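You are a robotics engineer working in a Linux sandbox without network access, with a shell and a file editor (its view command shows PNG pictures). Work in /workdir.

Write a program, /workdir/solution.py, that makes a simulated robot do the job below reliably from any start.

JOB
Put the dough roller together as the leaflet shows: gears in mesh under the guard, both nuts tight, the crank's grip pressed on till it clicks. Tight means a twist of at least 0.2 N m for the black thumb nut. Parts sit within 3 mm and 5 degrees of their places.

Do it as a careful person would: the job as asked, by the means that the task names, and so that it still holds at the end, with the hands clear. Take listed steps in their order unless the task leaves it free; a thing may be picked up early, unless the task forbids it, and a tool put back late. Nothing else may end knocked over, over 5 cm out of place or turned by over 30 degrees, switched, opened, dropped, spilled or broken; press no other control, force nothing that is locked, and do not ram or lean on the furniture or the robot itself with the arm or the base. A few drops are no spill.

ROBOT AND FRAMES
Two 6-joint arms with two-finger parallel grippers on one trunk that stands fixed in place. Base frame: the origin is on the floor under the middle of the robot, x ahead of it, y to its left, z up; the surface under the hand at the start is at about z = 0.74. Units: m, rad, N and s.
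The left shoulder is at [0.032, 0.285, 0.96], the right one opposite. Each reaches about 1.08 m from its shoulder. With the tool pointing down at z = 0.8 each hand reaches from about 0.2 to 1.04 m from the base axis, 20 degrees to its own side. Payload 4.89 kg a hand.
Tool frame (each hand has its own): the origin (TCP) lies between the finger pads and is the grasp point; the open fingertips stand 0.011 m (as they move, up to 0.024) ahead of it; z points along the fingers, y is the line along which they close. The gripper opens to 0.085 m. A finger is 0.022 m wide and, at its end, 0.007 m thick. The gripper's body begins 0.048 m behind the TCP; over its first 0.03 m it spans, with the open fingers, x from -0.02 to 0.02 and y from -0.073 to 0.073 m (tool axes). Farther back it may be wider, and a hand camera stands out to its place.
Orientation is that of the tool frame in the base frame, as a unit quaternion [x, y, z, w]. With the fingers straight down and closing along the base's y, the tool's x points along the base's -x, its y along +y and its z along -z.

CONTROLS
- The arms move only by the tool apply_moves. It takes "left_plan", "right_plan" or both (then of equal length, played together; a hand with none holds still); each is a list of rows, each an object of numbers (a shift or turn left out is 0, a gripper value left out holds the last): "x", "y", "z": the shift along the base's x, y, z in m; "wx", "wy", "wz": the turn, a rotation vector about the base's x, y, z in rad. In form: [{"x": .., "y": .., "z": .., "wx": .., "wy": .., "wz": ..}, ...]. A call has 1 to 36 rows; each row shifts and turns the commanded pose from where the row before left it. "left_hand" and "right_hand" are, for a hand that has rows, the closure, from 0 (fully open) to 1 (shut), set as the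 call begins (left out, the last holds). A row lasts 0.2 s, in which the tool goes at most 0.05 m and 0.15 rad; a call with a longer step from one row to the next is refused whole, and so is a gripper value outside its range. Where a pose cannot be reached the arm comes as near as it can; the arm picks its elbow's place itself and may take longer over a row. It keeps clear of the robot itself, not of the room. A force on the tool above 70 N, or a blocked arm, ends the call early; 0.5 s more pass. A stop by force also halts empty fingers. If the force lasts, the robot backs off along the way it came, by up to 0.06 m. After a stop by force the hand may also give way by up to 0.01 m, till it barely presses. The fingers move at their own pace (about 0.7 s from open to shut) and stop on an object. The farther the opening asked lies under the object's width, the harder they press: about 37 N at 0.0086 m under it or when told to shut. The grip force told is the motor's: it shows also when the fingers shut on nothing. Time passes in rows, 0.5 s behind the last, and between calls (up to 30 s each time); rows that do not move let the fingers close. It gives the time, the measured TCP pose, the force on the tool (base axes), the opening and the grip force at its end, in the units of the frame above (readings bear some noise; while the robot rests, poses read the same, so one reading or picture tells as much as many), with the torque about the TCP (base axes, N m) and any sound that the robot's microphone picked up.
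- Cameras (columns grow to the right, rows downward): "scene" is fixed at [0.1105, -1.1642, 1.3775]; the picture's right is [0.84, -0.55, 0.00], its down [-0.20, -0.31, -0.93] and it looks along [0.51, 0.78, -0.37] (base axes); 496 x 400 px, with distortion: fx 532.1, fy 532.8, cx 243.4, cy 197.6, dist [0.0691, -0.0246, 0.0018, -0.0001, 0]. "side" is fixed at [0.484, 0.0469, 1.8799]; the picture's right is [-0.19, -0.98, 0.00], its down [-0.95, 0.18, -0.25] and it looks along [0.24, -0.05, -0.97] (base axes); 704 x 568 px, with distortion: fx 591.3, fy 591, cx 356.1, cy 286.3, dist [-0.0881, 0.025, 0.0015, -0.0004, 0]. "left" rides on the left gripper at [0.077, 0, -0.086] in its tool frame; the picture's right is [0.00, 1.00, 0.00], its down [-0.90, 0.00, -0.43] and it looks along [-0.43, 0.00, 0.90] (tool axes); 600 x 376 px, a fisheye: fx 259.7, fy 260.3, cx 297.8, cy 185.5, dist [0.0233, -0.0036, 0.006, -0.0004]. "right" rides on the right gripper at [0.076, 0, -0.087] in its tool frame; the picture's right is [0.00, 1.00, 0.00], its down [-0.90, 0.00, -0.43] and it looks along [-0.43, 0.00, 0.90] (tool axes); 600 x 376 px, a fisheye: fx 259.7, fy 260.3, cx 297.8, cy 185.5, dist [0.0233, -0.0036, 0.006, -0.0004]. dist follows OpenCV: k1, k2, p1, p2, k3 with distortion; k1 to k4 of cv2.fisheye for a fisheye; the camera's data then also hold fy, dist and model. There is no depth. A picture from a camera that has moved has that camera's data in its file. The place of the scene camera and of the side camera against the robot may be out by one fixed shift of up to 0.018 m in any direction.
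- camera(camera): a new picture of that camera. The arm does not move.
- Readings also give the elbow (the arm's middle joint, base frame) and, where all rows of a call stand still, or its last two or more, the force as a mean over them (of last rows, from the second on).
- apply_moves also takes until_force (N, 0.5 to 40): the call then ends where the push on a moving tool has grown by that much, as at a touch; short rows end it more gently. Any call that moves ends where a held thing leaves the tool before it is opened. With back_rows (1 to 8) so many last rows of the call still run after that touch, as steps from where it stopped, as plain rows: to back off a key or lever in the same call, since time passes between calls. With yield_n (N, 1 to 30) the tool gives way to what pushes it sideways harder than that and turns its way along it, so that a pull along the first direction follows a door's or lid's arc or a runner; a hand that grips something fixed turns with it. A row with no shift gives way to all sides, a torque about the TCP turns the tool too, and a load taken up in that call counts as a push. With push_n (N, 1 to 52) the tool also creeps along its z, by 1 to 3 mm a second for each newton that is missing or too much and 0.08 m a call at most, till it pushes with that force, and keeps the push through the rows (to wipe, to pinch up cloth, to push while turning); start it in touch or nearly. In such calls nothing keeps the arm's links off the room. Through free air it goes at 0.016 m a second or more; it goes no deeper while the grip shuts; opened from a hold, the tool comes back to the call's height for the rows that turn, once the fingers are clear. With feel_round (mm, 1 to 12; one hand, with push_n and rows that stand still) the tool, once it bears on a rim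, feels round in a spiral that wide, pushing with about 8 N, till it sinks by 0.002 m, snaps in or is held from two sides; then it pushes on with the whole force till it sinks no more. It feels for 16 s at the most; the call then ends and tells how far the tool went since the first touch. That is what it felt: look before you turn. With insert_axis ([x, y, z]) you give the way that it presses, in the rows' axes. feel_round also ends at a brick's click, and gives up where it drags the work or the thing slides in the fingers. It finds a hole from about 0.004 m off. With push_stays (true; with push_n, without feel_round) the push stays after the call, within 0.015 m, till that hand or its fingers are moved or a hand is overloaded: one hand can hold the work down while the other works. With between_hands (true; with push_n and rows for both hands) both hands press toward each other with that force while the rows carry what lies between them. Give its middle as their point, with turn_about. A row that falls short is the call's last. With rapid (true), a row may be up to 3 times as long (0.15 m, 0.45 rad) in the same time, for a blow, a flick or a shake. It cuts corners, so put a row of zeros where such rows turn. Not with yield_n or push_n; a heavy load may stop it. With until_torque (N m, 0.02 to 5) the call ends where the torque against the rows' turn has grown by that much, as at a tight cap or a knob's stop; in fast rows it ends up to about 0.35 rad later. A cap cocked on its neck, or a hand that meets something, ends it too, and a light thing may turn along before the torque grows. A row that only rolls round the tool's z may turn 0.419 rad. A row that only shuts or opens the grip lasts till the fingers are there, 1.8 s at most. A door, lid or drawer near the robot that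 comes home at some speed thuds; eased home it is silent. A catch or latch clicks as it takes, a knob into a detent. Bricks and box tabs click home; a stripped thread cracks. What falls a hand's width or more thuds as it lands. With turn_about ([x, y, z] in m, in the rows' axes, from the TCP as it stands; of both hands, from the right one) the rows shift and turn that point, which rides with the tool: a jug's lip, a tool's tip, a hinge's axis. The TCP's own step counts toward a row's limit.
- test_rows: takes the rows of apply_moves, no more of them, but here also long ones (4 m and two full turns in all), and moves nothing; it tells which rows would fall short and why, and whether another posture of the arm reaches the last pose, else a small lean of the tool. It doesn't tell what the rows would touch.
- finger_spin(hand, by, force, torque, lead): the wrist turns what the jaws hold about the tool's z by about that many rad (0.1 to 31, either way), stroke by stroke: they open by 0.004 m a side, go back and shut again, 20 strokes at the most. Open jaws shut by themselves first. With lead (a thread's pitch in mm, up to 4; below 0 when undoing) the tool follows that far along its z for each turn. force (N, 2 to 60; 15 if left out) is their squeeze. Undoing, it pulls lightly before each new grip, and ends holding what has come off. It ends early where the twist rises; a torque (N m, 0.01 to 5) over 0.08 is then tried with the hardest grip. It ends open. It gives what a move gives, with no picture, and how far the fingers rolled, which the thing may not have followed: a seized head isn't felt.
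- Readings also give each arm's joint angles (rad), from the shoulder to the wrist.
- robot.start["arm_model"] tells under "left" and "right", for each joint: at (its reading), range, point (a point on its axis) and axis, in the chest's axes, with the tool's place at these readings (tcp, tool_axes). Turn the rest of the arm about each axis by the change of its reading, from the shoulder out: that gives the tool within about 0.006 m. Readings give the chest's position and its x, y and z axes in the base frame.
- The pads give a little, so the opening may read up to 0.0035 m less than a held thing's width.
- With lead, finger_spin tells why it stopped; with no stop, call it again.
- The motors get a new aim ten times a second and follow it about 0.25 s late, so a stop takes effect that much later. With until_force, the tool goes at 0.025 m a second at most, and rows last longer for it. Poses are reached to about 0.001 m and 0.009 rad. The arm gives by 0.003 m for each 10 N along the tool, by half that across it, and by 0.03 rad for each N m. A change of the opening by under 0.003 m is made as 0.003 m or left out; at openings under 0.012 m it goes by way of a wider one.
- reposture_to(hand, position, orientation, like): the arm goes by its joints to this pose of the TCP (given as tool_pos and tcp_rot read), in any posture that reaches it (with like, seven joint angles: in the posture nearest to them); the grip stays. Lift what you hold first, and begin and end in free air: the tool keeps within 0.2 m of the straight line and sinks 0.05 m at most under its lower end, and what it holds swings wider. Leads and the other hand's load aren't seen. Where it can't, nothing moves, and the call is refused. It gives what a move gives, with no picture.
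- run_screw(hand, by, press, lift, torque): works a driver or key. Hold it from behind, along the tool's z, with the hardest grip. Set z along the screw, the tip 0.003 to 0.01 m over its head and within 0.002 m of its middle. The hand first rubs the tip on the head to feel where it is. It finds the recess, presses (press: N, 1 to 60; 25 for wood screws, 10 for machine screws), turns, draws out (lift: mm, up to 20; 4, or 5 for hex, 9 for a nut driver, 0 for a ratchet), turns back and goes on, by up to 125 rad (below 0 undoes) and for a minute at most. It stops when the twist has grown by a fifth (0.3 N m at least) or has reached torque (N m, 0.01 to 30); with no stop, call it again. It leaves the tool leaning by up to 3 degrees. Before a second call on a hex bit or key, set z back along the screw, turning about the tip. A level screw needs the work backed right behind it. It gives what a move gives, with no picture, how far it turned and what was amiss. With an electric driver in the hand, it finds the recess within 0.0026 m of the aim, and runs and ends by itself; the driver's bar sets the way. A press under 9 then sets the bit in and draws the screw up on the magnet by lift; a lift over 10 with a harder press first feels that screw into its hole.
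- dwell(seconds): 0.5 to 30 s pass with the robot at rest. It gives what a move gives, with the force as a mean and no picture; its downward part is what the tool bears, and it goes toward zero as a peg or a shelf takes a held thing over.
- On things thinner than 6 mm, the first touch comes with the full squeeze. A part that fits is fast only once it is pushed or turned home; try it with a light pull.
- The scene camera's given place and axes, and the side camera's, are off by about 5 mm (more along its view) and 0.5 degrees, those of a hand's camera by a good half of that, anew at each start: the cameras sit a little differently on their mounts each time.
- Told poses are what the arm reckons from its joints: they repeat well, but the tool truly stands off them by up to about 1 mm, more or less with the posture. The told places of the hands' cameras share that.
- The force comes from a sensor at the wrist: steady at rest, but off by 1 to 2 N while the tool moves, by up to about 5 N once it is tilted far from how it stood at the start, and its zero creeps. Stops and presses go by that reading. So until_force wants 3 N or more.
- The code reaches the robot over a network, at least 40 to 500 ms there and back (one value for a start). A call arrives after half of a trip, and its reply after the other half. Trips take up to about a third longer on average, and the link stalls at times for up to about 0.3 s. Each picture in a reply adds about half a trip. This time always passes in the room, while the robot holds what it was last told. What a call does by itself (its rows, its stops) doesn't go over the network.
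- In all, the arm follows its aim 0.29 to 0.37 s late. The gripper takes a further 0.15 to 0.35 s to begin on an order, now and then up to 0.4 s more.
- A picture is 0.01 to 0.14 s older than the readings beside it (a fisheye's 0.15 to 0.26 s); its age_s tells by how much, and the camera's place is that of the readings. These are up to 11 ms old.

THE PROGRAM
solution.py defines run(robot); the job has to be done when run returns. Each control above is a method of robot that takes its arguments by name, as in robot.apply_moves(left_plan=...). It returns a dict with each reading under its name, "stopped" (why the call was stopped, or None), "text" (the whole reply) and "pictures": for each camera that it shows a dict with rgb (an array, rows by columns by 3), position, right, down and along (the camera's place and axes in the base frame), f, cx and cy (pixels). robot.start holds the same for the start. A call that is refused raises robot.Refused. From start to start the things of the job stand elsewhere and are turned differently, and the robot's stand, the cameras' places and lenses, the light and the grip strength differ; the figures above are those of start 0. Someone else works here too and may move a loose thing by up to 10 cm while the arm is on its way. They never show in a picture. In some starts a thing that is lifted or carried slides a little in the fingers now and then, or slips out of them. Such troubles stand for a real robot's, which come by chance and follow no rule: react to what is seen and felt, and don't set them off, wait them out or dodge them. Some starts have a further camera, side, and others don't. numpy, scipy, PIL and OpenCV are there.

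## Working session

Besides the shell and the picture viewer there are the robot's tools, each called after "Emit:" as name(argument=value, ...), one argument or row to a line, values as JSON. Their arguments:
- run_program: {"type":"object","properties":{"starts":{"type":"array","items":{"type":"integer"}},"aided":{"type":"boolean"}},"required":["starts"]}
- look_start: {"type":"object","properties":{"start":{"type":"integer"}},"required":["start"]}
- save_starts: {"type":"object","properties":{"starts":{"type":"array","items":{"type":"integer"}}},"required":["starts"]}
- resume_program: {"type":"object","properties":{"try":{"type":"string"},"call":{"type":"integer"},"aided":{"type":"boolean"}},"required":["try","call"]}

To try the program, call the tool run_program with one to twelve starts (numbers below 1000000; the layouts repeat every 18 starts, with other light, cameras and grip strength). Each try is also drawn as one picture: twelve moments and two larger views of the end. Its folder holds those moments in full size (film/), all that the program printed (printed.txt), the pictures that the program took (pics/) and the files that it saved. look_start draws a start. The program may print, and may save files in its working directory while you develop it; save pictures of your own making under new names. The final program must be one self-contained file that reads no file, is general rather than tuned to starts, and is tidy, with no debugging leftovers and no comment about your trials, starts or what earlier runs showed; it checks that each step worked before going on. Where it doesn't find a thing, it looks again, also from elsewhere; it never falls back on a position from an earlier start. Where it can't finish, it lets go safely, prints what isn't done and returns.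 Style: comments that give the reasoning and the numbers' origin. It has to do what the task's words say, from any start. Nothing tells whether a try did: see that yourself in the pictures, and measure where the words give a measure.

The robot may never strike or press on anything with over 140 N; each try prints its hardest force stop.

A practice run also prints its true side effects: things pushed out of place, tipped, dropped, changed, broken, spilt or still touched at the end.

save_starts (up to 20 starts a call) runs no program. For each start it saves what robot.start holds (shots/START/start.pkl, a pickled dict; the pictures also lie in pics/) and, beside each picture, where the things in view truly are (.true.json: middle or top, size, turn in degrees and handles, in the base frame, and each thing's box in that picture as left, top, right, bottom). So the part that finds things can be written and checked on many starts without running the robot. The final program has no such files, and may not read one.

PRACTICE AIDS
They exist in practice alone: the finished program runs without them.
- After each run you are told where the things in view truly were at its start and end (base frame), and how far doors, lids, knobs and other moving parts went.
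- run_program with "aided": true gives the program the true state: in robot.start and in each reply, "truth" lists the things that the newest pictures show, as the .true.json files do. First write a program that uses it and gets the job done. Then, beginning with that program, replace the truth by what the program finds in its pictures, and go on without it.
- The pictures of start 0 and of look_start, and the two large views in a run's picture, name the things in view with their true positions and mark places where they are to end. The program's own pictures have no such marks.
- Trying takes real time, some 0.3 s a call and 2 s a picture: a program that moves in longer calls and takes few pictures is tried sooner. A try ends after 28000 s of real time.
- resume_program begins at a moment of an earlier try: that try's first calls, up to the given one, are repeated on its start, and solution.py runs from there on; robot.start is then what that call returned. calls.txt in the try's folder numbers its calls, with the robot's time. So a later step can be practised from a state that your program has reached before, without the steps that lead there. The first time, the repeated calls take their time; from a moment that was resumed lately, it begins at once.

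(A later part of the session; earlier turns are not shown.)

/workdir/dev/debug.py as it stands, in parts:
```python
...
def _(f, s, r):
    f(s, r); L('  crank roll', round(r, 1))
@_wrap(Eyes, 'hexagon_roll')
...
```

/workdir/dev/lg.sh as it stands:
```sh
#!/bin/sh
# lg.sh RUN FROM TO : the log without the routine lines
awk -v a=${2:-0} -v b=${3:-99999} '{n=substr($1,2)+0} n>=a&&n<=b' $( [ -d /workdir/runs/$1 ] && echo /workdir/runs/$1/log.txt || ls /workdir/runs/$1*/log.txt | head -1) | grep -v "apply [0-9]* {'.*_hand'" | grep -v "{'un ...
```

Emit:
run_program(
  starts=[20,25,31,44,47,51,52,55,85,86],
)

```text
start 20: the program ran to its end; ended at 3186 s after 871 calls; force stops 0; side effects: none; picture: runs/033_start20/film.png
truly, at the start (base frame, m): blue roller frame middle [0.759, 0.041, 0.833], turned 94.0 degrees; long drive roller middle [0.803, 0.351, 0.769], turned 77.0 degrees; short top roller middle [0.876, 0.354, 0.769], turned 79.0 degrees; top plate middle [0.708, -0.291, 0.76], turned -88.0 degrees; red gear guard middle [0.833, -0.284, 0.813], turned 73.0 degrees; bronze bearing block middle [0.616, -0.198, 0.758], turned -82.0 degrees; black keeper block middle [0.605, -0.448, 0.753], turned -86.0 degrees; white dough table middle [0.981, 0.029, 0.798], turned -2.0 degrees; bronze bearing block middle [0.907, -0.066, 0.758], turned 129.0 degrees; black keeper block middle [0.947, -0.252, 0.753], turned 159.0 degrees; white dough table middle [0.965, -0.432, 0.798], turned 175.0 degrees; roller crank middle [0.583, 0.047, 0.76], turned 82.0 degrees; black thumb nut middle [0.595, 0.127, 0.747], turned -31.0 degrees; black thumb nut middle [0.63, 0.379, 0.747], turned 173.0 degrees; walnut crank grip middle [0.565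, 0.221, 0.751], turned -9.0 degrees; beech parts board middle [0.71, -0.336, 0.754], turned -88.0 degrees
truly, at the end (base frame, m): blue roller frame middle [0.759, 0.041, 0.833], turned 94.0 degrees; long drive roller middle [0.76, 0.023, 0.838], turned 4.0 degrees; short top roller middle [0.759, 0.033, 0.874], turned -176.0 degrees; top plate middle [0.761, 0.025, 0.911], turned -86.0 degrees; red gear guard middle [0.753, 0.132, 0.828], turned 94.0 degrees; bronze bearing block middle [0.755, 0.107, 0.863], turned -86.0 degrees; black keeper block middle [0.754, 0.107, 0.894], turned -86.0 degrees; white dough table middle [0.82, 0.029, 0.813], turned -86.0 degrees; bronze bearing block middle [0.766, -0.057, 0.863], turned 94.0 degrees; black keeper block middle [0.765, -0.057, 0.894], turned -86.0 degrees; white dough table middle [0.7, 0.021, 0.813], turned 93.0 degrees; roller crank middle [0.768, -0.089, 0.805], turned -174.0 degrees; black thumb nut middle [0.745, -0.058, 0.922], turned -121.0 degrees; black thumb nut middle [0.774, 0.108, 0.922], turned 101.0 degrees; walnut crank grip middle [0.769, -0.106, 0.77], turned 3.0 degrees
The dough roller is put together.
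calls 871 setbacks ['stopped in row 9 (right hand): the force on the to', 'stopped in row 34 (right hand): the held thing lef', 'the hand has not got the crank', 'stopped in row 11 (right hand): the held thing lef', 'the hand has not got the crank', 'the hand has not got the crank']

start 25: the program ran to its end; ended at 1932 s after 598 calls; force stops 0; side effects: none; picture: runs/033_start25/film.png
truly, at the start (base frame, m): blue roller frame middle [0.613, 0.129, 0.833], turned 26.0 degrees; long drive roller middle [0.614, 0.44, 0.769], turned 63.0 degrees; short top roller middle [0.685, 0.424, 0.769], turned 65.0 degrees; top plate middle [0.527, -0.185, 0.76], turned -94.0 degrees; red gear guard middle [0.384, -0.102, 0.813], turned 165.0 degrees; bronze bearing block middle [0.39, -0.212, 0.758], turned -89.0 degrees; black keeper block middle [0.643, -0.147, 0.753], turned 171.0 degrees; white dough table middle [0.815, -0.18, 0.798], turned -82.0 degrees; bronze bearing block middle [0.385, 0.117, 0.758], turned -12.0 degrees; black keeper block middle [0.411, 0.055, 0.753], turned -132.0 degrees; white dough table middle [0.701, -0.366, 0.798], turned 24.0 degrees; roller crank middle [0.515, 0.345, 0.76], turned -170.0 degrees; black thumb nut middle [0.369, 0.219, 0.747], turned 170.0 degrees; black thumb nut middle [0.423, 0.266, 0.747], turned 66.0 degrees; walnut crank grip middle [0.393, 0.36, 0.751], turned -50.0 degrees; beech parts board middle [0.524, -0.23, 0.754], turned -94.0 degrees
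truly, at the end (base frame, m): blue roller frame middle [0.613, 0.129, 0.833], turned 26.0 degrees; long drive roller middle [0.596, 0.121, 0.838], turned 116.0 degrees; short top roller middle [0.606, 0.127, 0.874], turned -64.0 degrees; top plate middle [0.599, 0.123, 0.911], turned 26.0 degrees; red gear guard middle [0.694, 0.169, 0.828], turned 26.0 degrees; bronze bearing block middle [0.525, 0.087, 0.863], turned -154.0 degrees; black keeper block middle [0.525, 0.086, 0.894], turned -154.0 degrees; white dough table middle [0.572, 0.176, 0.813], turned -154.0 degrees; bronze bearing block middle [0.672, 0.159, 0.863], turned 26.0 degrees; black keeper block middle [0.672, 0.158, 0.894], turned -154.0 degrees; white dough table middle [0.625, 0.069, 0.813], turned -154.0 degrees; roller crank middle [0.495, 0.072, 0.805], turned -65.0 degrees; black thumb nut middle [0.516, 0.104, 0.922], turned 163.0 degrees; black thumb nut middle [0.681, 0.14, 0.922], turned 169.0 degrees; walnut crank grip middle [0.479, 0.065, 0.77], turned 117.0 degrees
The dough roller is put together.
calls 598 setbacks ['stopped in row 6 (left hand): the held thing left ']

start 31: the program ran to its end; ended at 2070 s after 595 calls; force stops 0; side effects: none; picture: runs/033_start31/film.png
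truly, at the start (base frame, m): blue roller frame middle [0.782, 0.064, 0.833], turned -178.0 degrees; long drive roller middle [0.794, 0.313, 0.769], turned 66.0 degrees; short top roller middle [0.866, 0.301, 0.769], turned 68.0 degrees; top plate middle [0.711, -0.3, 0.76], turned -79.0 degrees; red gear guard middle [0.823, -0.095, 0.813], turned -17.0 degrees; bronze bearing block middle [0.619, -0.078, 0.758], turned -38.0 degrees; black keeper block middle [1.017, -0.259, 0.753], turned -175.0 degrees; white dough table middle [0.955, -0.047, 0.798], turned 83.0 degrees; bronze bearing block middle [0.598, -0.18, 0.758], turned 65.0 degrees; black keeper block middle [0.575, -0.285, 0.753], turned -146.0 degrees; white dough table middle [0.93, -0.473, 0.798], turned 3.0 degrees; roller crank middle [0.651, 0.336, 0.76], turned -38.0 degrees; black thumb nut middle [0.595, 0.25, 0.747], turned 137.0 degrees; black thumb nut middle [0.741, -0.103, 0.747], turned 85.0 degrees; walnut crank grip middle [0.939, 0.342, 0.751], turned 3.0 degrees; beech parts board middle [0.719, -0.344, 0.754], turned -79.0 degrees
truly, at the end (base frame, m): blue roller frame middle [0.697, 0.068, 0.833], turned -97.0 degrees; long drive roller middle [0.699, 0.086, 0.838], turned -7.0 degrees; short top roller middle [0.698, 0.076, 0.874], turned 173.0 degrees; top plate middle [0.7, 0.084, 0.911], turned -97.0 degrees; red gear guard middle [0.686, -0.022, 0.828], turned -97.0 degrees; bronze bearing block middle [0.709, 0.165, 0.863], turned -97.0 degrees; black keeper block middle [0.709, 0.166, 0.894], turned -97.0 degrees; white dough table middle [0.64, 0.091, 0.813], turned 83.0 degrees; bronze bearing block middle [0.689, 0.003, 0.863], turned 83.0 degrees; black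 keeper block middle [0.688, 0.003, 0.894], turned 83.0 degrees; white dough table middle [0.758, 0.076, 0.813], turned 83.0 degrees; roller crank middle [0.714, 0.198, 0.805], turned 172.0 degrees; black thumb nut middle [0.668, 0.005, 0.922], turned 170.0 degrees; black thumb nut middle [0.729, 0.163, 0.922], turned -165.0 degrees; walnut crank grip middle [0.717, 0.215, 0.77], turned 173.0 degrees
The dough roller is put together.
calls 595 setbacks ['stopped in row 14 (right hand): the held thing lef']

start 44: the program ran to its end; ended at 2183 s after 642 calls; force stops 0; side effects: none; picture: runs/033_start44/film.png
truly, at the start (base frame, m): blue roller frame middle [0.422, 0.084, 0.833], turned 180.0 degrees; long drive roller middle [0.522, 0.389, 0.769], turned 45.0 degrees; short top roller middle [0.585, 0.353, 0.769], turned 48.0 degrees; top plate middle [0.418, -0.136, 0.76], turned -90.0 degrees; red gear guard middle [0.71, -0.102, 0.813], turned 124.0 degrees; bronze bearing block middle [0.285, -0.104, 0.758], turned 97.0 degrees; black keeper block middle [0.753, -0.171, 0.753], turned -98.0 degrees; white dough table middle [0.685, 0.085, 0.798], turned -117.0 degrees; bronze bearing block middle [0.657, -0.36, 0.758], turned 78.0 degrees; black keeper block middle [0.465, -0.413, 0.753], turned 74.0 degrees; white dough table middle [0.547, -0.215, 0.798], turned -102.0 degrees; roller crank middle [0.396, 0.268, 0.76], turned 95.0 degrees; black thumb nut middle [0.334, 0.519, 0.747], turned 64.0 degrees; black thumb nut middle [0.274, 0.354, 0.747], turned 152.0 degrees; walnut crank grip middle [0.427, 0.399, 0.751], turned 77.0 degrees; beech parts board middle [0.418, -0.181, 0.754], turned -90.0 degrees
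truly, at the end (base frame, m): blue roller frame middle [0.422, 0.084, 0.833], turned 180.0 degrees; long drive roller middle [0.44, 0.083, 0.838], turned -90.0 degrees; short top roller middle [0.429, 0.084, 0.874], turned 90.0 degrees; top plate middle [0.439, 0.084, 0.911], turned -1.0 degrees; red gear guard middle [0.331, 0.084, 0.828], turned -180.0 degrees; bronze bearing block middle [0.356, 0.084, 0.863], turned 180.0 degrees; black keeper block middle [0.356, 0.085, 0.894], turned -1.0 degrees; white dough table middle [0.438, 0.143, 0.813], turned 180.0 degrees; bronze bearing block middle [0.52, 0.083, 0.863], turned 180.0 degrees; black keeper block middle [0.52, 0.083, 0.894], turned 179.0 degrees; white dough table middle [0.438, 0.024, 0.813], turned 0.0 degrees; roller crank middle [0.553, 0.082, 0.805], turned 88.0 degrees; black thumb nut middle [0.356, 0.104, 0.922], turned 30.0 degrees; black thumb nut middle [0.52, 0.063, 0.922], turned -90.0 degrees; walnut crank grip middle [0.57, 0.081, 0.77], turned 90.0 degrees
The dough roller is put together.
calls 642 setbacks ['stopped in row 4 (left hand): the held thing left ']

start 47: the program ran to its end; ended at 1843 s after 554 calls; force stops 0; side effects: none; picture: runs/033_start47/film.png
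truly, at the start (base frame, m): blue roller frame middle [0.792, -0.007, 0.833], turned -94.0 degrees; long drive roller middle [0.843, 0.329, 0.769], turned 51.0 degrees; short top roller middle [0.91, 0.299, 0.769], turned 53.0 degrees; top plate middle [0.755, -0.265, 0.76], turned -90.0 degrees; red gear guard middle [0.734, -0.541, 0.813], turned 91.0 degrees; bronze bearing block middle [0.605, -0.035, 0.758], turned 7.0 degrees; black keeper block middle [0.645, -0.191, 0.753], turned 178.0 degrees; white dough table middle [0.998, -0.205, 0.798], turned 166.0 degrees; bronze bearing block middle [0.592, -0.355, 0.758], turned -121.0 degrees; black keeper block middle [0.692, -0.484, 0.753], turned 169.0 degrees; white dough table middle [0.944, -0.364, 0.798], turned -24.0 degrees; roller crank middle [0.731, 0.2, 0.76], turned -113.0 degrees; black thumb nut middle [0.82, 0.169, 0.747], turned 22.0 degrees; black thumb nut middle [0.574, 0.045, 0.747], turned 171.0 degrees; walnut crank grip middle [0.655, 0.17, 0.751], turned -82.0 degrees; beech parts board middle [0.755, -0.31, 0.754], turned -90.0 degrees
truly, at the end (base frame, m): blue roller frame middle [0.791, -0.007, 0.833], turned -94.0 degrees; long drive roller middle [0.792, 0.011, 0.838], turned -4.0 degrees; short top roller middle [0.793, 0.001, 0.874], turned 176.0 degrees; top plate middle [0.792, 0.009, 0.911], turned -94.0 degrees; red gear guard middle [0.785, -0.098, 0.828], turned -94.0 degrees; bronze bearing block middle [0.798, 0.09, 0.863], turned -94.0 degrees; black keeper block middle [0.787, -0.073, 0.894], turned 86.0 degrees; white dough table middle [0.733, 0.012, 0.813], turned 86.0 degrees; bronze bearing block middle [0.787, -0.073, 0.863], turned -94.0 degrees;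 black keeper block middle [0.798, 0.091, 0.894], turned -94.0 degrees; white dough table middle [0.852, 0.005, 0.813], turned 86.0 degrees; roller crank middle [0.801, 0.123, 0.805], turned 175.0 degrees; black thumb nut middle [0.818, 0.089, 0.922], turned 150.0 degrees; black thumb nut middle [0.767, -0.071, 0.922], turned 134.0 degrees; walnut crank grip middle [0.803, 0.14, 0.77], turned 176.0 degrees
The dough roller is put together.
calls 554 setbacks ['the bronze block is not where it was']

start 51: the program ran to its end; ended at 2012 s after 620 calls; force stops 0; side effects: none; picture: runs/033_start51/film.png
truly, at the start (base frame, m): blue roller frame middle [0.782, -0.064, 0.833], turned -89.0 degrees; long drive roller middle [0.838, 0.234, 0.769], turned 54.0 degrees; short top roller middle [0.906, 0.208, 0.769], turned 57.0 degrees; top plate middle [0.763, -0.324, 0.76], turned -92.0 degrees; red gear guard middle [0.613, -0.385, 0.813], turned -103.0 degrees; bronze bearing block middle [0.633, -0.094, 0.758], turned -158.0 degrees; black keeper block middle [0.613, -0.464, 0.753], turned -59.0 degrees; white dough table middle [0.989, -0.25, 0.798], turned 171.0 degrees; bronze bearing block middle [0.637, 0.019, 0.758], turned 37.0 degrees; black keeper block middle [0.686, -0.451, 0.753], turned 164.0 degrees; white dough table middle [0.909, -0.439, 0.798], turned -23.0 degrees; roller crank middle [0.74, 0.19, 0.76], turned -64.0 degrees; black thumb nut middle [0.708, 0.337, 0.747], turned 137.0 degrees; black thumb nut middle [0.584, 0.107, 0.747], turned 151.0 degrees; walnut crank grip middle [0.649, 0.093, 0.751], turned -78.0 degrees; beech parts board middle [0.762, -0.369, 0.754], turned -92.0 degrees
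truly, at the end (base frame, m): blue roller frame middle [0.781, -0.064, 0.833], turned -90.0 degrees; long drive roller middle [0.781, -0.046, 0.838], turned -180.0 degrees; short top roller middle [0.781, -0.056, 0.874], turned -180.0 degrees; top plate middle [0.781, -0.049, 0.911], turned -90.0 degrees; red gear guard middle [0.782, -0.155, 0.828], turned -90.0 degrees; bronze bearing block middle [0.781, -0.13, 0.863], turned -90.0 degrees; black keeper block middle [0.781, -0.13, 0.894], turned -90.0 degrees; white dough table middle [0.721, -0.049, 0.813], turned -90.0 degrees; bronze bearing block middle [0.78, 0.033, 0.863], turned 90.0 degrees; black keeper block middle [0.78, 0.034, 0.894], turned 91.0 degrees; white dough table middle [0.841, -0.048, 0.813], turned 90.0 degrees; roller crank middle [0.78, 0.066, 0.805], turned 2.0 degrees; black thumb nut middle [0.801, 0.034, 0.922], turned -140.0 degrees; black thumb nut middle [0.762, -0.13, 0.922], turned 144.0 degrees; walnut crank grip middle [0.779, 0.084, 0.77], turned -180.0 degrees
The dough roller is put together.
calls 620 setbacks ['stopped in row 7 (right hand): the held thing left']

start 52: the program ran to its end; ended at 1983 s after 586 calls; force stops 0; side effects: none; picture: runs/033_start52/film.png
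truly, at the start (base frame, m): blue roller frame middle [0.678, -0.07, 0.833], turned -93.0 degrees; long drive roller middle [0.662, 0.298, 0.769], turned 75.0 degrees; short top roller middle [0.734, 0.298, 0.769], turned 78.0 degrees; top plate middle [0.65, -0.353, 0.76], turned -91.0 degrees; red gear guard middle [0.77, -0.425, 0.813], turned -81.0 degrees; bronze bearing block middle [0.922, -0.226, 0.758], turned -51.0 degrees; black keeper block middle [0.514, -0.303, 0.753], turned 2.0 degrees; white dough table middle [0.735, -0.309, 0.798], turned -96.0 degrees; bronze bearing block middle [0.908, -0.479, 0.758], turned -113.0 degrees; black keeper block middle [0.463, -0.191, 0.753], turned -159.0 degrees; white dough table middle [0.532, -0.45, 0.798], turned 131.0 degrees; roller crank middle [0.66, 0.126, 0.76], turned -14.0 degrees; black thumb nut middle [0.557, 0.288, 0.747], turned 59.0 degrees; black thumb nut middle [0.74, 0.136, 0.747], turned -178.0 degrees; walnut crank grip middle [0.524, -0.156, 0.751], turned -124.0 degrees; beech parts board middle [0.649, -0.398, 0.754], turned -91.0 degrees
truly, at the end (base frame, m): blue roller frame middle [0.678, -0.07, 0.833], turned -93.0 degrees; long drive roller middle [0.679, -0.052, 0.838], turned 177.0 degrees; short top roller middle [0.677, -0.063, 0.874], turned -3.0 degrees; top plate middle [0.678, -0.055, 0.911], turned -93.0 degrees; red gear guard middle [0.673, -0.161, 0.828], turned -93.0 degrees; bronze bearing block middle [0.682, 0.027, 0.863], turned -93.0 degrees; black keeper block middle [0.682, 0.028, 0.894], turned 87.0 degrees; white dough table middle [0.738, -0.058, 0.813], turned 87.0 degrees; bronze bearing block middle [0.674, -0.136, 0.863], turned -93.0 degrees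; black keeper block middle [0.674, -0.137, 0.894], turned 87.0 degrees; white dough table middle [0.618, -0.051, 0.813], turned -93.0 degrees; roller crank middle [0.684, 0.06, 0.805], turned 3.0 degrees; black thumb nut middle [0.654, -0.135, 0.922], turned 170.0 degrees; black thumb nut middle [0.702, 0.026, 0.922], turned -80.0 degrees; walnut crank grip middle [0.685, 0.077, 0.77], turned 177.0 degrees
The dough roller is put together.
calls 586 setbacks []

start 55: the program ran to its end; ended at 1841 s after 582 calls; force stops 0; side effects: none; picture: runs/033_start55/film.png
truly, at the start (base frame, m): blue roller frame middle [0.667, 0.027, 0.833], turned 2.0 degrees; long drive roller middle [0.666, 0.283, 0.769], turned 57.0 degrees; short top roller middle [0.735, 0.261, 0.769], turned 60.0 degrees; top plate middle [0.651, -0.32, 0.76], turned -89.0 degrees; red gear guard middle [0.446, -0.421, 0.813], turned -140.0 degrees; bronze bearing block middle [0.783, -0.167, 0.758], turned 173.0 degrees; black keeper block middle [0.448, -0.117, 0.753], turned 26.0 degrees; white dough table middle [0.881, -0.167, 0.798], turned 38.0 degrees; bronze bearing block middle [0.536, -0.177, 0.758], turned 126.0 degrees; black keeper block middle [0.441, -0.221, 0.753], turned 39.0 degrees; white dough table middle [0.901, -0.451, 0.798], turned -95.0 degrees; roller crank middle [0.566, 0.401, 0.76], turned -79.0 degrees; black thumb nut middle [0.509, 0.289, 0.747], turned 2.0 degrees; black thumb nut middle [0.594, 0.309, 0.747], turned 175.0 degrees; walnut crank grip middle [0.518, 0.217, 0.751], turned 108.0 degrees; beech parts board middle [0.652, -0.365, 0.754], turned -89.0 degrees
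truly, at the end (base frame, m): blue roller frame middle [0.667, 0.027, 0.833], turned 2.0 degrees; long drive roller middle [0.649, 0.026, 0.838], turned -88.0 degrees; short top roller middle [0.659, 0.026, 0.874], turned 92.0 degrees; top plate middle [0.651, 0.026, 0.911], turned -178.0 degrees; red gear guard middle [0.758, 0.031, 0.828], turned 2.0 degrees; bronze bearing block middle [0.569, 0.023, 0.863], turned 2.0 degrees; black keeper block middle [0.733, 0.03, 0.894], turned -178.0 degrees; white dough table middle [0.648, 0.086, 0.813], turned 2.0 degrees; bronze bearing block middle [0.733, 0.029, 0.863], turned 2.0 degrees; black keeper block middle [0.569, 0.023, 0.894], turned 3.0 degrees; white dough table middle [0.653, -0.033, 0.813], turned 2.0 degrees; roller crank middle [0.537, 0.021, 0.805], turned 93.0 degrees; black thumb nut middle [0.568, 0.043, 0.922], turned 2.0 degrees; black thumb nut middle [0.734, 0.009, 0.922], turned -89.0 degrees; walnut crank grip middle [0.52, 0.019, 0.77], turned 93.0 degrees
The dough roller is put together.
calls 582 setbacks []

start 85: the program ran to its end; ended at 2219 s after 605 calls; force stops 0; side effects: none; picture: runs/033_start85/film.png
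truly, at the start (base frame, m): blue roller frame middle [0.782, 0.064, 0.833], turned -178.0 degrees; long drive roller middle [0.794, 0.313, 0.769], turned 66.0 degrees; short top roller middle [0.866, 0.301, 0.769], turned 68.0 degrees; top plate middle [0.711, -0.3, 0.76], turned -79.0 degrees; red gear guard middle [0.823, -0.095, 0.813], turned -17.0 degrees; bronze bearing block middle [0.619, -0.078, 0.758], turned -38.0 degrees; black keeper block middle [1.017, -0.259, 0.753], turned -175.0 degrees; white dough table middle [0.955, -0.047, 0.798], turned 83.0 degrees; bronze bearing block middle [0.598, -0.18, 0.758], turned 65.0 degrees; black keeper block middle [0.575, -0.285, 0.753], turned -146.0 degrees; white dough table middle [0.93, -0.473, 0.798], turned 3.0 degrees; roller crank middle [0.651, 0.336, 0.76], turned -38.0 degrees; black thumb nut middle [0.595, 0.25, 0.747], turned 137.0 degrees; black thumb nut middle [0.741, -0.103, 0.747], turned 85.0 degrees; walnut crank grip middle [0.939, 0.342, 0.751], turned 3.0 degrees; beech parts board middle [0.719, -0.344, 0.754], turned -79.0 degrees
truly, at the end (base frame, m): blue roller frame middle [0.695, 0.068, 0.833], turned -98.0 degrees; long drive roller middle [0.698, 0.086, 0.838], turned -8.0 degrees; short top roller middle [0.697, 0.075, 0.874], turned 172.0 degrees; top plate middle [0.698, 0.084, 0.911], turned -98.0 degrees; red gear guard middle [0.683, -0.022, 0.828], turned -98.0 degrees; bronze bearing block middle [0.709, 0.165, 0.863], turned -98.0 degrees; black keeper block middle [0.708, 0.165, 0.894], turned -98.0 degrees; white dough table middle [0.638, 0.092, 0.813], turned 82.0 degrees; bronze bearing block middle [0.687, 0.002, 0.863], turned 82.0 degrees; black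 keeper block middle [0.687, 0.002, 0.894], turned 82.0 degrees; white dough table middle [0.757, 0.076, 0.813], turned 83.0 degrees; roller crank middle [0.714, 0.197, 0.805], turned 171.0 degrees; black thumb nut middle [0.729, 0.162, 0.922], turned 18.0 degrees; black thumb nut middle [0.667, 0.005, 0.922], turned -169.0 degrees; walnut crank grip middle [0.717, 0.214, 0.77], turned 172.0 degrees
The dough roller is put together.
calls 605 setbacks []

start 86: the program ran to its end; ended at 2011 s after 619 calls; force stops 0; side effects: none; picture: runs/033_start86/film.png
truly, at the start (base frame, m): blue roller frame middle [0.763, -0.061, 0.833], turned -85.0 degrees; long drive roller middle [0.819, 0.217, 0.769], turned 68.0 degrees; short top roller middle [0.892, 0.208, 0.769], turned 71.0 degrees; top plate middle [0.774, -0.345, 0.76], turned -87.0 degrees; red gear guard middle [0.648, -0.452, 0.813], turned -155.0 degrees; bronze bearing block middle [1.006, -0.176, 0.758], turned -64.0 degrees; black keeper block middle [0.619, -0.202, 0.753], turned 156.0 degrees; white dough table middle [0.95, -0.283, 0.798], turned -64.0 degrees; bronze bearing block middle [0.584, -0.105, 0.758], turned 173.0 degrees; black keeper block middle [0.558, -0.282, 0.753], turned -119.0 degrees; white dough table middle [0.991, -0.444, 0.798], turned -24.0 degrees; roller crank middle [0.721, 0.134, 0.76], turned -178.0 degrees; black thumb nut middle [0.695, 0.355, 0.747], turned -6.0 degrees; black thumb nut middle [0.831, 0.397, 0.747], turned 64.0 degrees; walnut crank grip middle [0.607, 0.093, 0.751], turned 17.0 degrees; beech parts board middle [0.855, 0.215, 0.748], turned -87.0 degrees
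truly, at the end (base frame, m): blue roller frame middle [0.763, -0.061, 0.833], turned -85.0 degrees; long drive roller middle [0.761, -0.043, 0.838], turned 5.0 degrees; short top roller middle [0.763, -0.053, 0.874], turned -175.0 degrees; top plate middle [0.763, -0.045, 0.911], turned -85.0 degrees; red gear guard middle [0.772, -0.151, 0.828], turned -86.0 degrees; bronze bearing block middle [0.755, 0.037, 0.863], turned -85.0 degrees; black keeper block middle [0.77, -0.126, 0.894], turned 95.0 degrees; white dough table middle [0.703, -0.05, 0.813], turned -85.0 degrees; bronze bearing block middle [0.77, -0.126, 0.863], turned -85.0 degrees; black keeper block middle [0.755, 0.037, 0.894], turned -85.0 degrees; white dough table middle [0.822, -0.039, 0.813], turned 95.0 degrees; roller crank middle [0.752, 0.069, 0.805], turned -176.0 degrees; black thumb nut middle [0.774, 0.039, 0.922], turned 25.0 degrees; black thumb nut middle [0.749, -0.128, 0.922], turned 29.0 degrees; walnut crank grip middle [0.751, 0.087, 0.77], turned -175.0 degrees
The dough roller is put together.
calls 619 setbacks []
```

```bash
cd /workdir; grep -h GAP runs/033_start*/log.txt | wc -l; grep -h GAP runs/033_start*/log.txt | awk '{print $3,$4,$5,$6}' | sort -k3 -n | tail -8; for d in runs/033_start*; do echo $d $(grep -c "rose to the torque" $d/log.txt) $(tail -1 $d/log.txt); grep -E "grab .* crank grip|crank roll" $d/log.txt | tail -7 | sed 's/crank roll//; s/grab.*/G/; s/\[[0-9]*\]//' | tr -s ' \n' ' '; grep "fitted crank grip" $d/log.txt | tail -1 | sed 's/.*seat//'; done; grep -E "SETBACK|SLID|FIND|found|SITE|ASIDE|NUDGE|END|REFUSED|STEP" runs/033_start20/log.txt | cut -c1-190
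```

```text
75
right True 16.7 0.3
right True 21.0 0.4
right True 21.1 1.0
right True 21.3 0.3
left True 21.8 0.2
right True 21.8 0.3
right True 22.2 0.2
right True 22.4 0.9
runs/033_start20 4 [871] END t=3185.4 cpu477 ['snap']
 -3.8 -4.2 G 0 -0.5 -0.5 -0.6  [-103.2    -0.65   29.88]
runs/033_start25 4 [598] END t=1931.5 cpu167 ['snap']
 0.1 0.1 -0.2 -0.1 1.2 0.8 1.1  [-103.35    1.16   29.59]
runs/033_start31 4 [595] END t=2070.2 cpu165 ['snap']
 G 0.2 0.2 1.2 1.3 1.2 1.6  [-103.43    1.83   29.71]
runs/033_start44 4 [642] END t=2183.1 cpu149 ['snap']
 -3.2 -3.3 G 0 1.7 1.5 1.3  [-103.44    1.65   29.68]
runs/033_start47 4 [554] END t=1843.3 cpu113 ['snap']
 1.2 1.2 -0.1 0.2 1.7 1.4 1.6  [-103.51    1.96   29.93]
runs/033_start51 4 [620] END t=2012.4 cpu173 ['snap']
 G 0 3.1 G 0 -0.6 -1.1  [-103.68   -1.37   29.96]
runs/033_start52 4 [586] END t=1982.7 cpu128 ['snap']
 -3.0 G 0 3.0 G 0 0.1  [-104.05    0.29   30.08]
runs/033_start55 4 [582] END t=1841.1 cpu120 ['snap']
 G 0 3.6 G 0 -1.6 -1.6  [-104.29   -1.9    29.97]
runs/033_start85 4 [605] END t=2218.4 cpu126 ['snap']
 G -0.2 -0.2 0.7 0.2 1.0 0.6  [-104.05    0.53   29.93]
runs/033_start86 4 [619] END t=2010.5 cpu137 ['snap']
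 0.7 0.7 G 0.9 0.9 1.1 0.8  [-103.89    0.16   29.94]
[72] STEP arrange  t=205.7 cpu35
[72] SITE stay cpu12
[72] STEP do drive roller t=205.7 cpu48
[101] STEP do bronze block at the gears' end t=316.4 cpu53
[131] STEP do bronze block at the crank's end t=408.2 cpu58
[161] STEP do top roller t=493.7 cpu63
[188] STEP do keeper at the gears' end t=573.3 cpu68
[220] STEP do keeper at the crank's end t=673.6 cpu72
[247] STEP do guard t=752.1 cpu74
[274] STEP do top plate t=831.6 cpu77
[301] STEP do thumb nut at the gears' end t=909.1 cpu79
[331] STEP do thumb nut at the crank's end t=1161.9 cpu82
[359] STEP do dough table t=1394.8 cpu84
[375]   HELD 1 85 138 SLID [-1.44  0.66  4.43 -1.08  0.39 -0.41] 1.04 1.25
[378]   HELD 2 107 178 SLID [-0.78  0.53  3.7  -0.32  0.41 -0.44] 0.99 1.19
[387] SETBACK stopped in row 9 (right hand): the force on the tool changed by as much as was asked; the commanded pose now lies on the row's line, as far along as the tool got < do fill fit_
[395] FIND AGAIN dough table
[405]   found [-147.86  -12.93   22.14] [-123.75    3.9  -122.66]
[405] STEP do dough table t=1552.4 cpu142
[405] FIND AGAIN dough table
[415]   found [98.09  4.42  0.03] [  1.89 -30.42 177.37]
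[441] STEP do dough table t=1719.2 cpu197
[494] STEP do crank t=1871.8 cpu205
[524] FIND AGAIN crank grip
[534]   found [-1.3  -2.97 -0.16] [0.   0.   0.13]
[543] SETBACK stopped in row 34 (right hand): the held thing left the tool; the commanded pose is now the measured one < do fill fit_in go >
[550] FIND AGAIN crank
[560]   found [161.38 -24.78 -64.57] [ -93.46  -35.3  -115.89]
[560] STEP do crank t=2082.9 cpu249
[567] FIND AGAIN crank
[577]   found [ 0.24 -0.28 -0.7 ] [ 0.5  -0.77 -0.13]
[585] SETBACK the hand has not got the crank < do fill take grab >
[590] STEP do crank t=2224.0 cpu288
[596] FIND AGAIN crank
[606]   found [15.68 -0.63 -0.37] [-0.21 -0.88 -4.73]
[614] SETBACK stopped in row 11 (right hand): the held thing left the tool; the commanded pose is now the measured one < do fill take guarded >
[621] STEP do crank t=2347.9 cpu327
[627] FIND AGAIN crank
[637]   found [  3.12 -10.87   0.1 ] [  1.     0.11 -15.96]
[645] SETBACK the hand has not got the crank < do fill take grab >
[650] STEP do crank t=2465.6 cpu370
[656] FIND AGAIN crank
[666]   found [ 2.43 -0.71 -1.02] [0.59 0.15 1.89]
[674] SETBACK the hand has not got the crank < do fill take grab >
[679] STEP do crank t=2585.9 cpu410
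[685] FIND AGAIN crank
[695]   found [ 2.87 -1.3   0.38] [ 0.18 -1.99  1.44]
[774] STEP do crank's grip t=2902.9 cpu465
[864] STEP review  t=3161.2 cpu475
[871] END t=3185.4 cpu477 ['snap']
```

View /workdir/runs/033_start20/film.png

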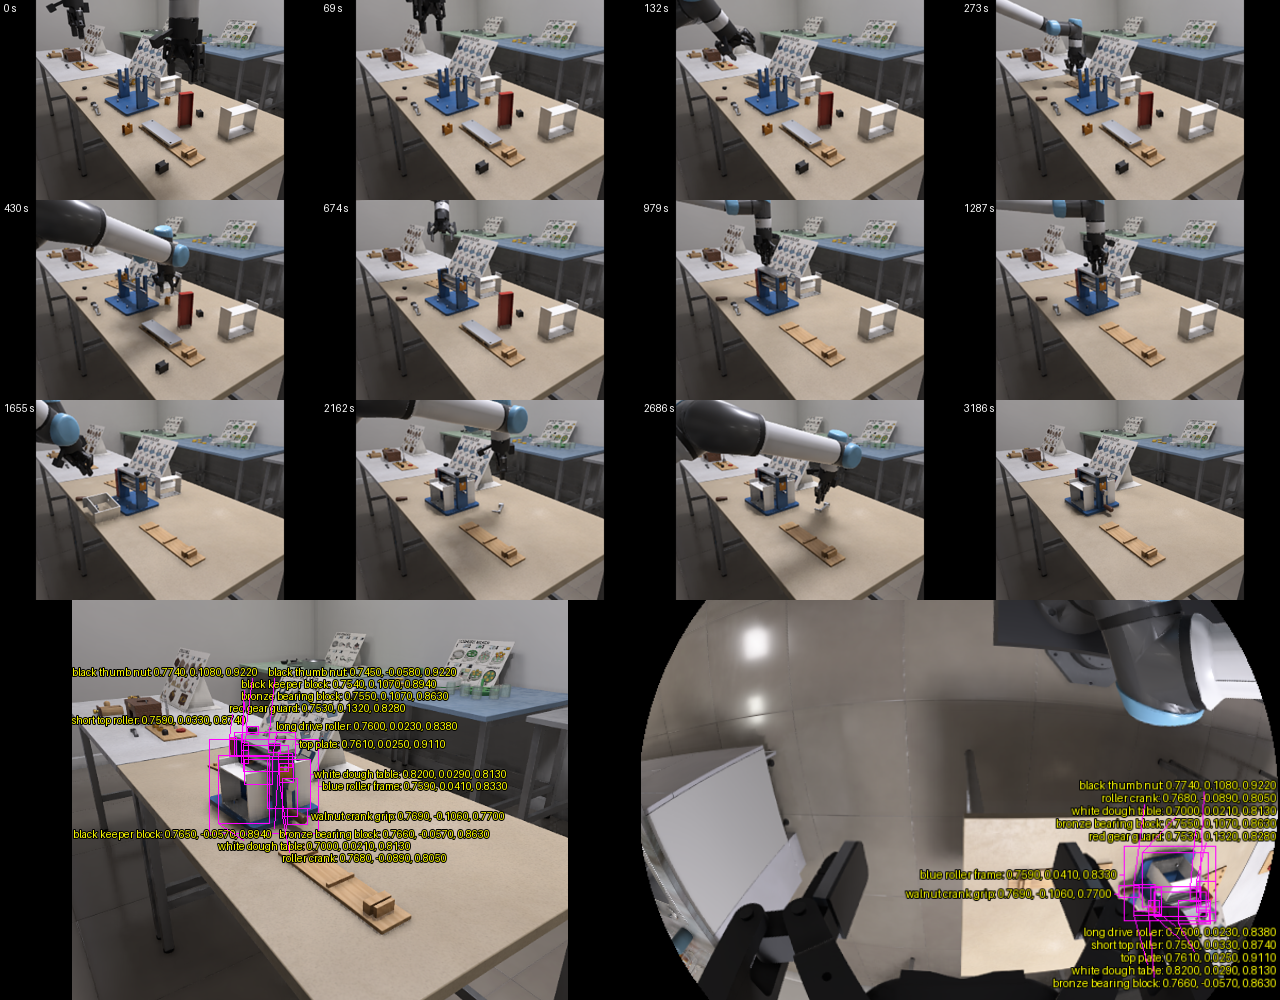

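```bash
cd /workdir; grep -h GAP runs/033_start*/log.txt | awk '{print $4, int($5/2)*2}' | sort | uniq -c | sort -k2,2 -k3n; for r in 25 52; do grep -B3 -A2 "GAP .* True" runs/033_start$r/log.txt | cut -c1-260; done; echo; grep -B1 "GAP .* False" runs/033_start25/log.txt | cut -c1-200
```

```text
     41 False 4
     15 False 6
      8 False 8
      1 False 10
      3 True 16
      5 True 20
      2 True 22
[580]   push 22.6 [18.45 -0.59  0.88] [-3.9 -4.2 28.4] True
[581]   GAP left False 9.5 1.0 [-22.9 -11.8   3.2]
[581]   push 25.5 [18.59 -0.32  0.78] [-3.4 -4.2 28.6] True
[583]   GAP right True 21.1 1.0 [ 0.4  0.3 -0.1]
[586]    . apply 5 {'left_hand': 0.4117647058823529} t=1896.3 F[ 1.6 -0.9  0.1] M[0.19 0.24 0.01] w49.6  
[588]   frame q0.57 [ 0.07 -0.5  -0.15] [-0.  0.  0.]
[538]   push 16.9 [11.6   0.46  0.08] [-9.8 -7.4 27.9] True
[539]   GAP left False 6.6 0.9 [-0.7 19.1  0.6]
[539]   push 19.1 [11.79  0.67 -0.02] [-9.9 -7.7 27.9] True
[541]   GAP right True 16.7 0.3 [ 0.7 -0.2 -0.2]
[544]    . apply 5 {'left_hand': 0.4117647058823529} t=1872.3 F[-1.1 -0.5  0.3] M[ 0.06 -0.19 -0.02] w50.0  
[546]   frame q0.55 [ 0.09  0.1  -0.23] [-0.   -0.    0.01]

[570]    TEXT []
[570]   GAP right False 5.1 1.2 [-5.2 -5.3 29.4]
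--
[574]   push 5.8 [16.04 -0.74  0.98] [-4.8 -5.2 29.4] False
[575]   GAP left False 4.4 0.2 [-7.6 -5.3  2.8]
[575]   push 8.9 [16.44 -0.38  0.58] [-4.8 -4.7 29. ] False
[576]   GAP left False 5.3 0.2 [-11.   -5.9   1.7]
[576]   push 12.3 [16.71 -0.51  0.58] [-4.4 -4.9 29. ] False
[577]   GAP left False 6.2 0.5 [-13.2  -8.6   2. ]
[577]   push 15.4 [17.06 -0.02  0.48] [-4.4 -4.5 28.9] False
[578]   GAP left False 7.3 0.5 [-14.   -8.2   2.3]
--
[579]    . apply 3 {} t=1877.7 F[-17.8  -8.9   3.4] M[0.09 0.28 0.02] w0.0  snap
[579]   GAP left False 7.4 0.6 [-17.8  -8.9   3.4]
[579]   push 19.7 [18.27 -0.5   0.88] [-3.4 -4.3 28.5] True
[580]   GAP left False 8.4 0.8 [-20.4 -10.3   3.2]
[580]   push 22.6 [18.45 -0.59  0.88] [-3.9 -4.2 28.4] True
[581]   GAP left False 9.5 1.0 [-22.9 -11.8   3.2]
```

```bash
cd /workdir; dev/lg.sh 033_start20 536 775 170 | grep -v "^\[[0-9]*\] frame" | head -90
```

```text
[538] measure crank [538] True q0.98 lead89 [ 0.42 -0.92 0.01] [ 0. -0.01 0.97]
[543] . apply 36 {} t=2029.4 F[-2.4 0. -1.1] M[ 0.16 -0.19 -0.29] w0.0 stopped in row 34 (right hand): the held thing left the tool; the commanded pose is now the measure
[543] SETBACK stopped in row 34 (right hand): the held thing left the tool; the commanded pose is now the measured one < do fill fit_in go >
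[550] measure frame [548, 550] True q1.19 lead30 [-0.33 -0.58 0.02] [-0.05 -0. 0.08]
[550] FIND AGAIN crank
[560] measure crank [558, 560] True q1.01 lead97 [-0.14 0.29 0.1 ] [ 0.09 0.45 -0.14]
[560] found [161.38 -24.78 -64.57] [ -93.46 -35.3 -115.89]
[560] STEP do crank t=2082.9 cpu249
[567] hexagon roll -4.5
[567] FIND AGAIN crank
[577] measure crank [575, 577] True q1.04 lead117 [ 0.02 0.23 -0.39] [ 0.65 0.28 -0.03]
[577] found [ 0.24 -0.28 -0.7 ] [ 0.5 -0.77 -0.13]
[577] grab right crank lean3 w8.0 play9 [68. -1. 28.]
[580] measure crank [580] True q1.02 lead72 [0.01 0.07 0.77] [-0.54 0.67 0.35]
[585] SETBACK the hand has not got the crank < do fill take grab >
[590] measure frame [588, 590] True q0.99 lead30 [-0.49 -0.2 -0. ] [-0.01 -0.01 -0.01]
[590] STEP do crank t=2224.0 cpu288
[596] hexagon roll -12.0
[596] FIND AGAIN crank
[606] measure crank [604, 606] True q1.12 lead110 [ 0. -0.04 0.1 ] [-0.3 -0.14 -0.06]
[606] found [15.68 -0.63 -0.37] [-0.21 -0.88 -4.73]
[606] grab right crank lean3 w8.0 play9 [68. -1. 28.]
[609] measure crank [609] True q0.89 lead86 [-0.13 0.55 1.08] [-0.59 0.18 -0.21]
[613] . apply 12 {'uf': 20} t=2327.5 F[-1.7 -0.9 0.5] M[ 0.11 -0.24 -0.02] w0.0 stopped in row 11 (right hand): the held thing left the tool; the commanded pose is now th
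[614] SETBACK stopped in row 11 (right hand): the held thing left the tool; the commanded pose is now the measured one < do fill take guarded >
[621] measure frame [619, 621] True q1.18 lead30 [ 0.46 0.33 -0.02] [-0.03 -0.04 0.04]
[621] STEP do crank t=2347.9 cpu327
[627] hexagon roll -6.0
[627] FIND AGAIN crank
[637] measure crank [635, 637] True q1.03 lead86 [-0.06 0.16 0.21] [0.65 0.22 0.05]
[637] found [ 3.12 -10.87 0.1 ] [ 1. 0.11 -15.96]
[637] grab right crank lean3 w8.0 play9 [68. -1. 28.]
[640] measure crank [640] True q0.87 lead90 [-0.31 0.58 1.17] [-0.79 -0.23 -0.17]
[645] SETBACK the hand has not got the crank < do fill take grab >
[650] measure frame [648, 650] True q1.21 lead30 [-0.75 0.18 -0.06] [ 0.07 -0.02 0.02]
[650] STEP do crank t=2465.6 cpu370
[656] hexagon roll -10.5
[656] FIND AGAIN crank
[666] measure crank [664, 666] True q1.04 lead82 [ 0.02 -0.08 0.41] [ 0.11 -0.05 -0.11]
[666] found [ 2.43 -0.71 -1.02] [0.59 0.15 1.89]
[666] grab right crank lean3 w8.0 play9 [68. -1. 28.]
[669] measure crank [669] True q1.05 lead66 [ 0.09 0.56 -0.61] [-0.42 1.59 0.48]
[674] SETBACK the hand has not got the crank < do fill take grab >
[679] measure frame [677, 679] True q1.06 lead30 [-0.44 -0.31 0.14] [ 0.02 -0.04 0.15]
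[679] STEP do crank t=2585.9 cpu410
[685] hexagon roll -10.5
[685] FIND AGAIN crank
[695] measure crank [693, 695] True q1.09 lead102 [-0.04 0.12 0.25] [-0.33 -0.09 -0.04]
[695] found [ 2.87 -1.3 0.38] [ 0.18 -1.99 1.44]
[695] grab right crank lean15 w8.0 play9 [68. -0.97 28.26]
[698] measure crank [698] True q0.92 lead70 [ 0.24 -0.01 1.24] [-1.51 -0.54 -0.23]
[702] set_down right [622.6 -20.33 751.98]
[704] HELD 1 34 34 [ 0.09 -0.04 -0.13 0.07 0.22 0.05] 1.08 1.09
[704] held q1.08 [0.71 0.08 0.13] [ 0.1 1.02 -0.03]
[706] . apply 22 {'uf': 5.0} t=2712.9 F[-0.4 0.1 1. ] M[ 0.01 -0.1 0. ] w8.0 stopped in row 21 (right hand): FORCE
[713] measure crank [711, 713] True q1.01 lead100 [ 1.15 -2.67 -0.1 ] [ 0. 0.01 -0.16]
[713] grab right crank lean30 w8.0 play4 [68. -0.87 27.5 ]
[716] measure crank [716] True q0.77 lead92 [-0.54 0.73 0.04] [ 0.02 -0.02 -0.01]
[720] set_down right [ 873.74 -368.17 740. ]
[723] HELD 1 43 44 [ 0.28 -0.1 -0.35 0.24 -0.06 0.15] 1.15 1.17
[723] held q1.15 [ 0.16 0.14 -0.4 ] [-0.29 0.07 -0.18]
[725] . apply 22 {'uf': 5.0} t=2772.1 F[-2.3 -3.2 -2.6] M[ 0.16 -0.42 0.44] w8.0 
[725] GAP right False 5.3 0.3 [-2.3 -3.2 -2.6]
[726] GAP right False 6.6 0.4 [-2. -3.4 -1.8]
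[732] measure crank [730, 732] True q1.13 lead117 [ 2.54 -0.66 0. ] [-0.01 0.01 -0.5 ]
[732] grab right crank lean30 w23.9 play9 [2. 0. 9.54]
[735] measure crank [735] True q1.13 lead87 [-0.16 0.4 -0.01] [ 0. -0. -0.35]
[742] HELD 1 61 61 [ 0.06 0. -0.13 -0.01 -0. 0. ] 0.92 0.92
[742] held q0.92 [ 0.02 -0.85 -0.59] [ 0.92 0.4 -1.21]
[745] settle 3 [-0.3 -0.44 -0.34] [ 0.01 -0.15 0.23]
[746] HELD 1 60 61 [ 0.03 0. -0.17 -0.01 0.27 0. ] 0.88 0.88
[746] held q0.88 [ 0.08 0.04 -0.13] [ 0.1 -0.31 -0.08]
[749] settle 3 [0.77 0.46 0.4 ] [-0.22 -0.02 -0.24]
[751] HELD 1 63 63 [-0.02 -0.01 0.05 -0.02 0.01 0. ] 1.02 1.02
[753] side 753 [126.97 169.48 241.48] [-0.6 0.7 0.41 -0.04 0.03 0.01]
[753] HELD 2 82 84 [-0.02 -0.02 0.02 -0.07 0.24 0.01] 0.88 0.88
[753] held q0.88 [ 0.28 0.05 -0.39] [ 0.12 -0.45 0.01]
[756] settle 3 [ 0.53 0.61 -0.56] [ 0.11 -0.27 -0.2 ]
[757] . apply 29 {'uf': 8.0} t=2857.3 F[-3.9 -0.3 -1.3] M[ 0.23 -0.22 -0.35] w24.0 stopped in row 11 (right hand): FORCE
[757] enter [0. 0. 0. 0.] 16.2
[759] HELD 1 59 61 [-0.13 -0. 0.2 -0. 0.33 0. ] 1.0 1.0
[761] side 761 [149.22 201.44 84.1 ] [-0.93 1.25 -0.02 -0.02 0. 0.05]
[761] HELD 2 95 98 [-0.01 0. 0.03 -0.01 0.18 -0.03] 1.02 1.02
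[761] held q1.02 [-0.14 -0.02 0.33] [0.01 0.02 0. ]
[762] settle 1 [ 0.31 -0.19 -0.29] [0.12 0.22 0.09]
[763] HELD 1 62 63 [-0.06 0. 0.09 0.01 0.14 0. ] 1.05 1.06
[763] held q1.05 [ 0.04 -0.04 -0.18] [-0.07 -0.02 -0.07]
[766] settle 3 [0.09 0.38 0.92] [-0.28 0.15 0.22]
[767] . apply 29 {'uf': 8.0} t=2881.9 F[-1.8 -6.6 -1.6] M[ 0.06 -0.22 -0.3 ] w24.0 
[767] enter [0. 0. 0. 0.] -0.3
```

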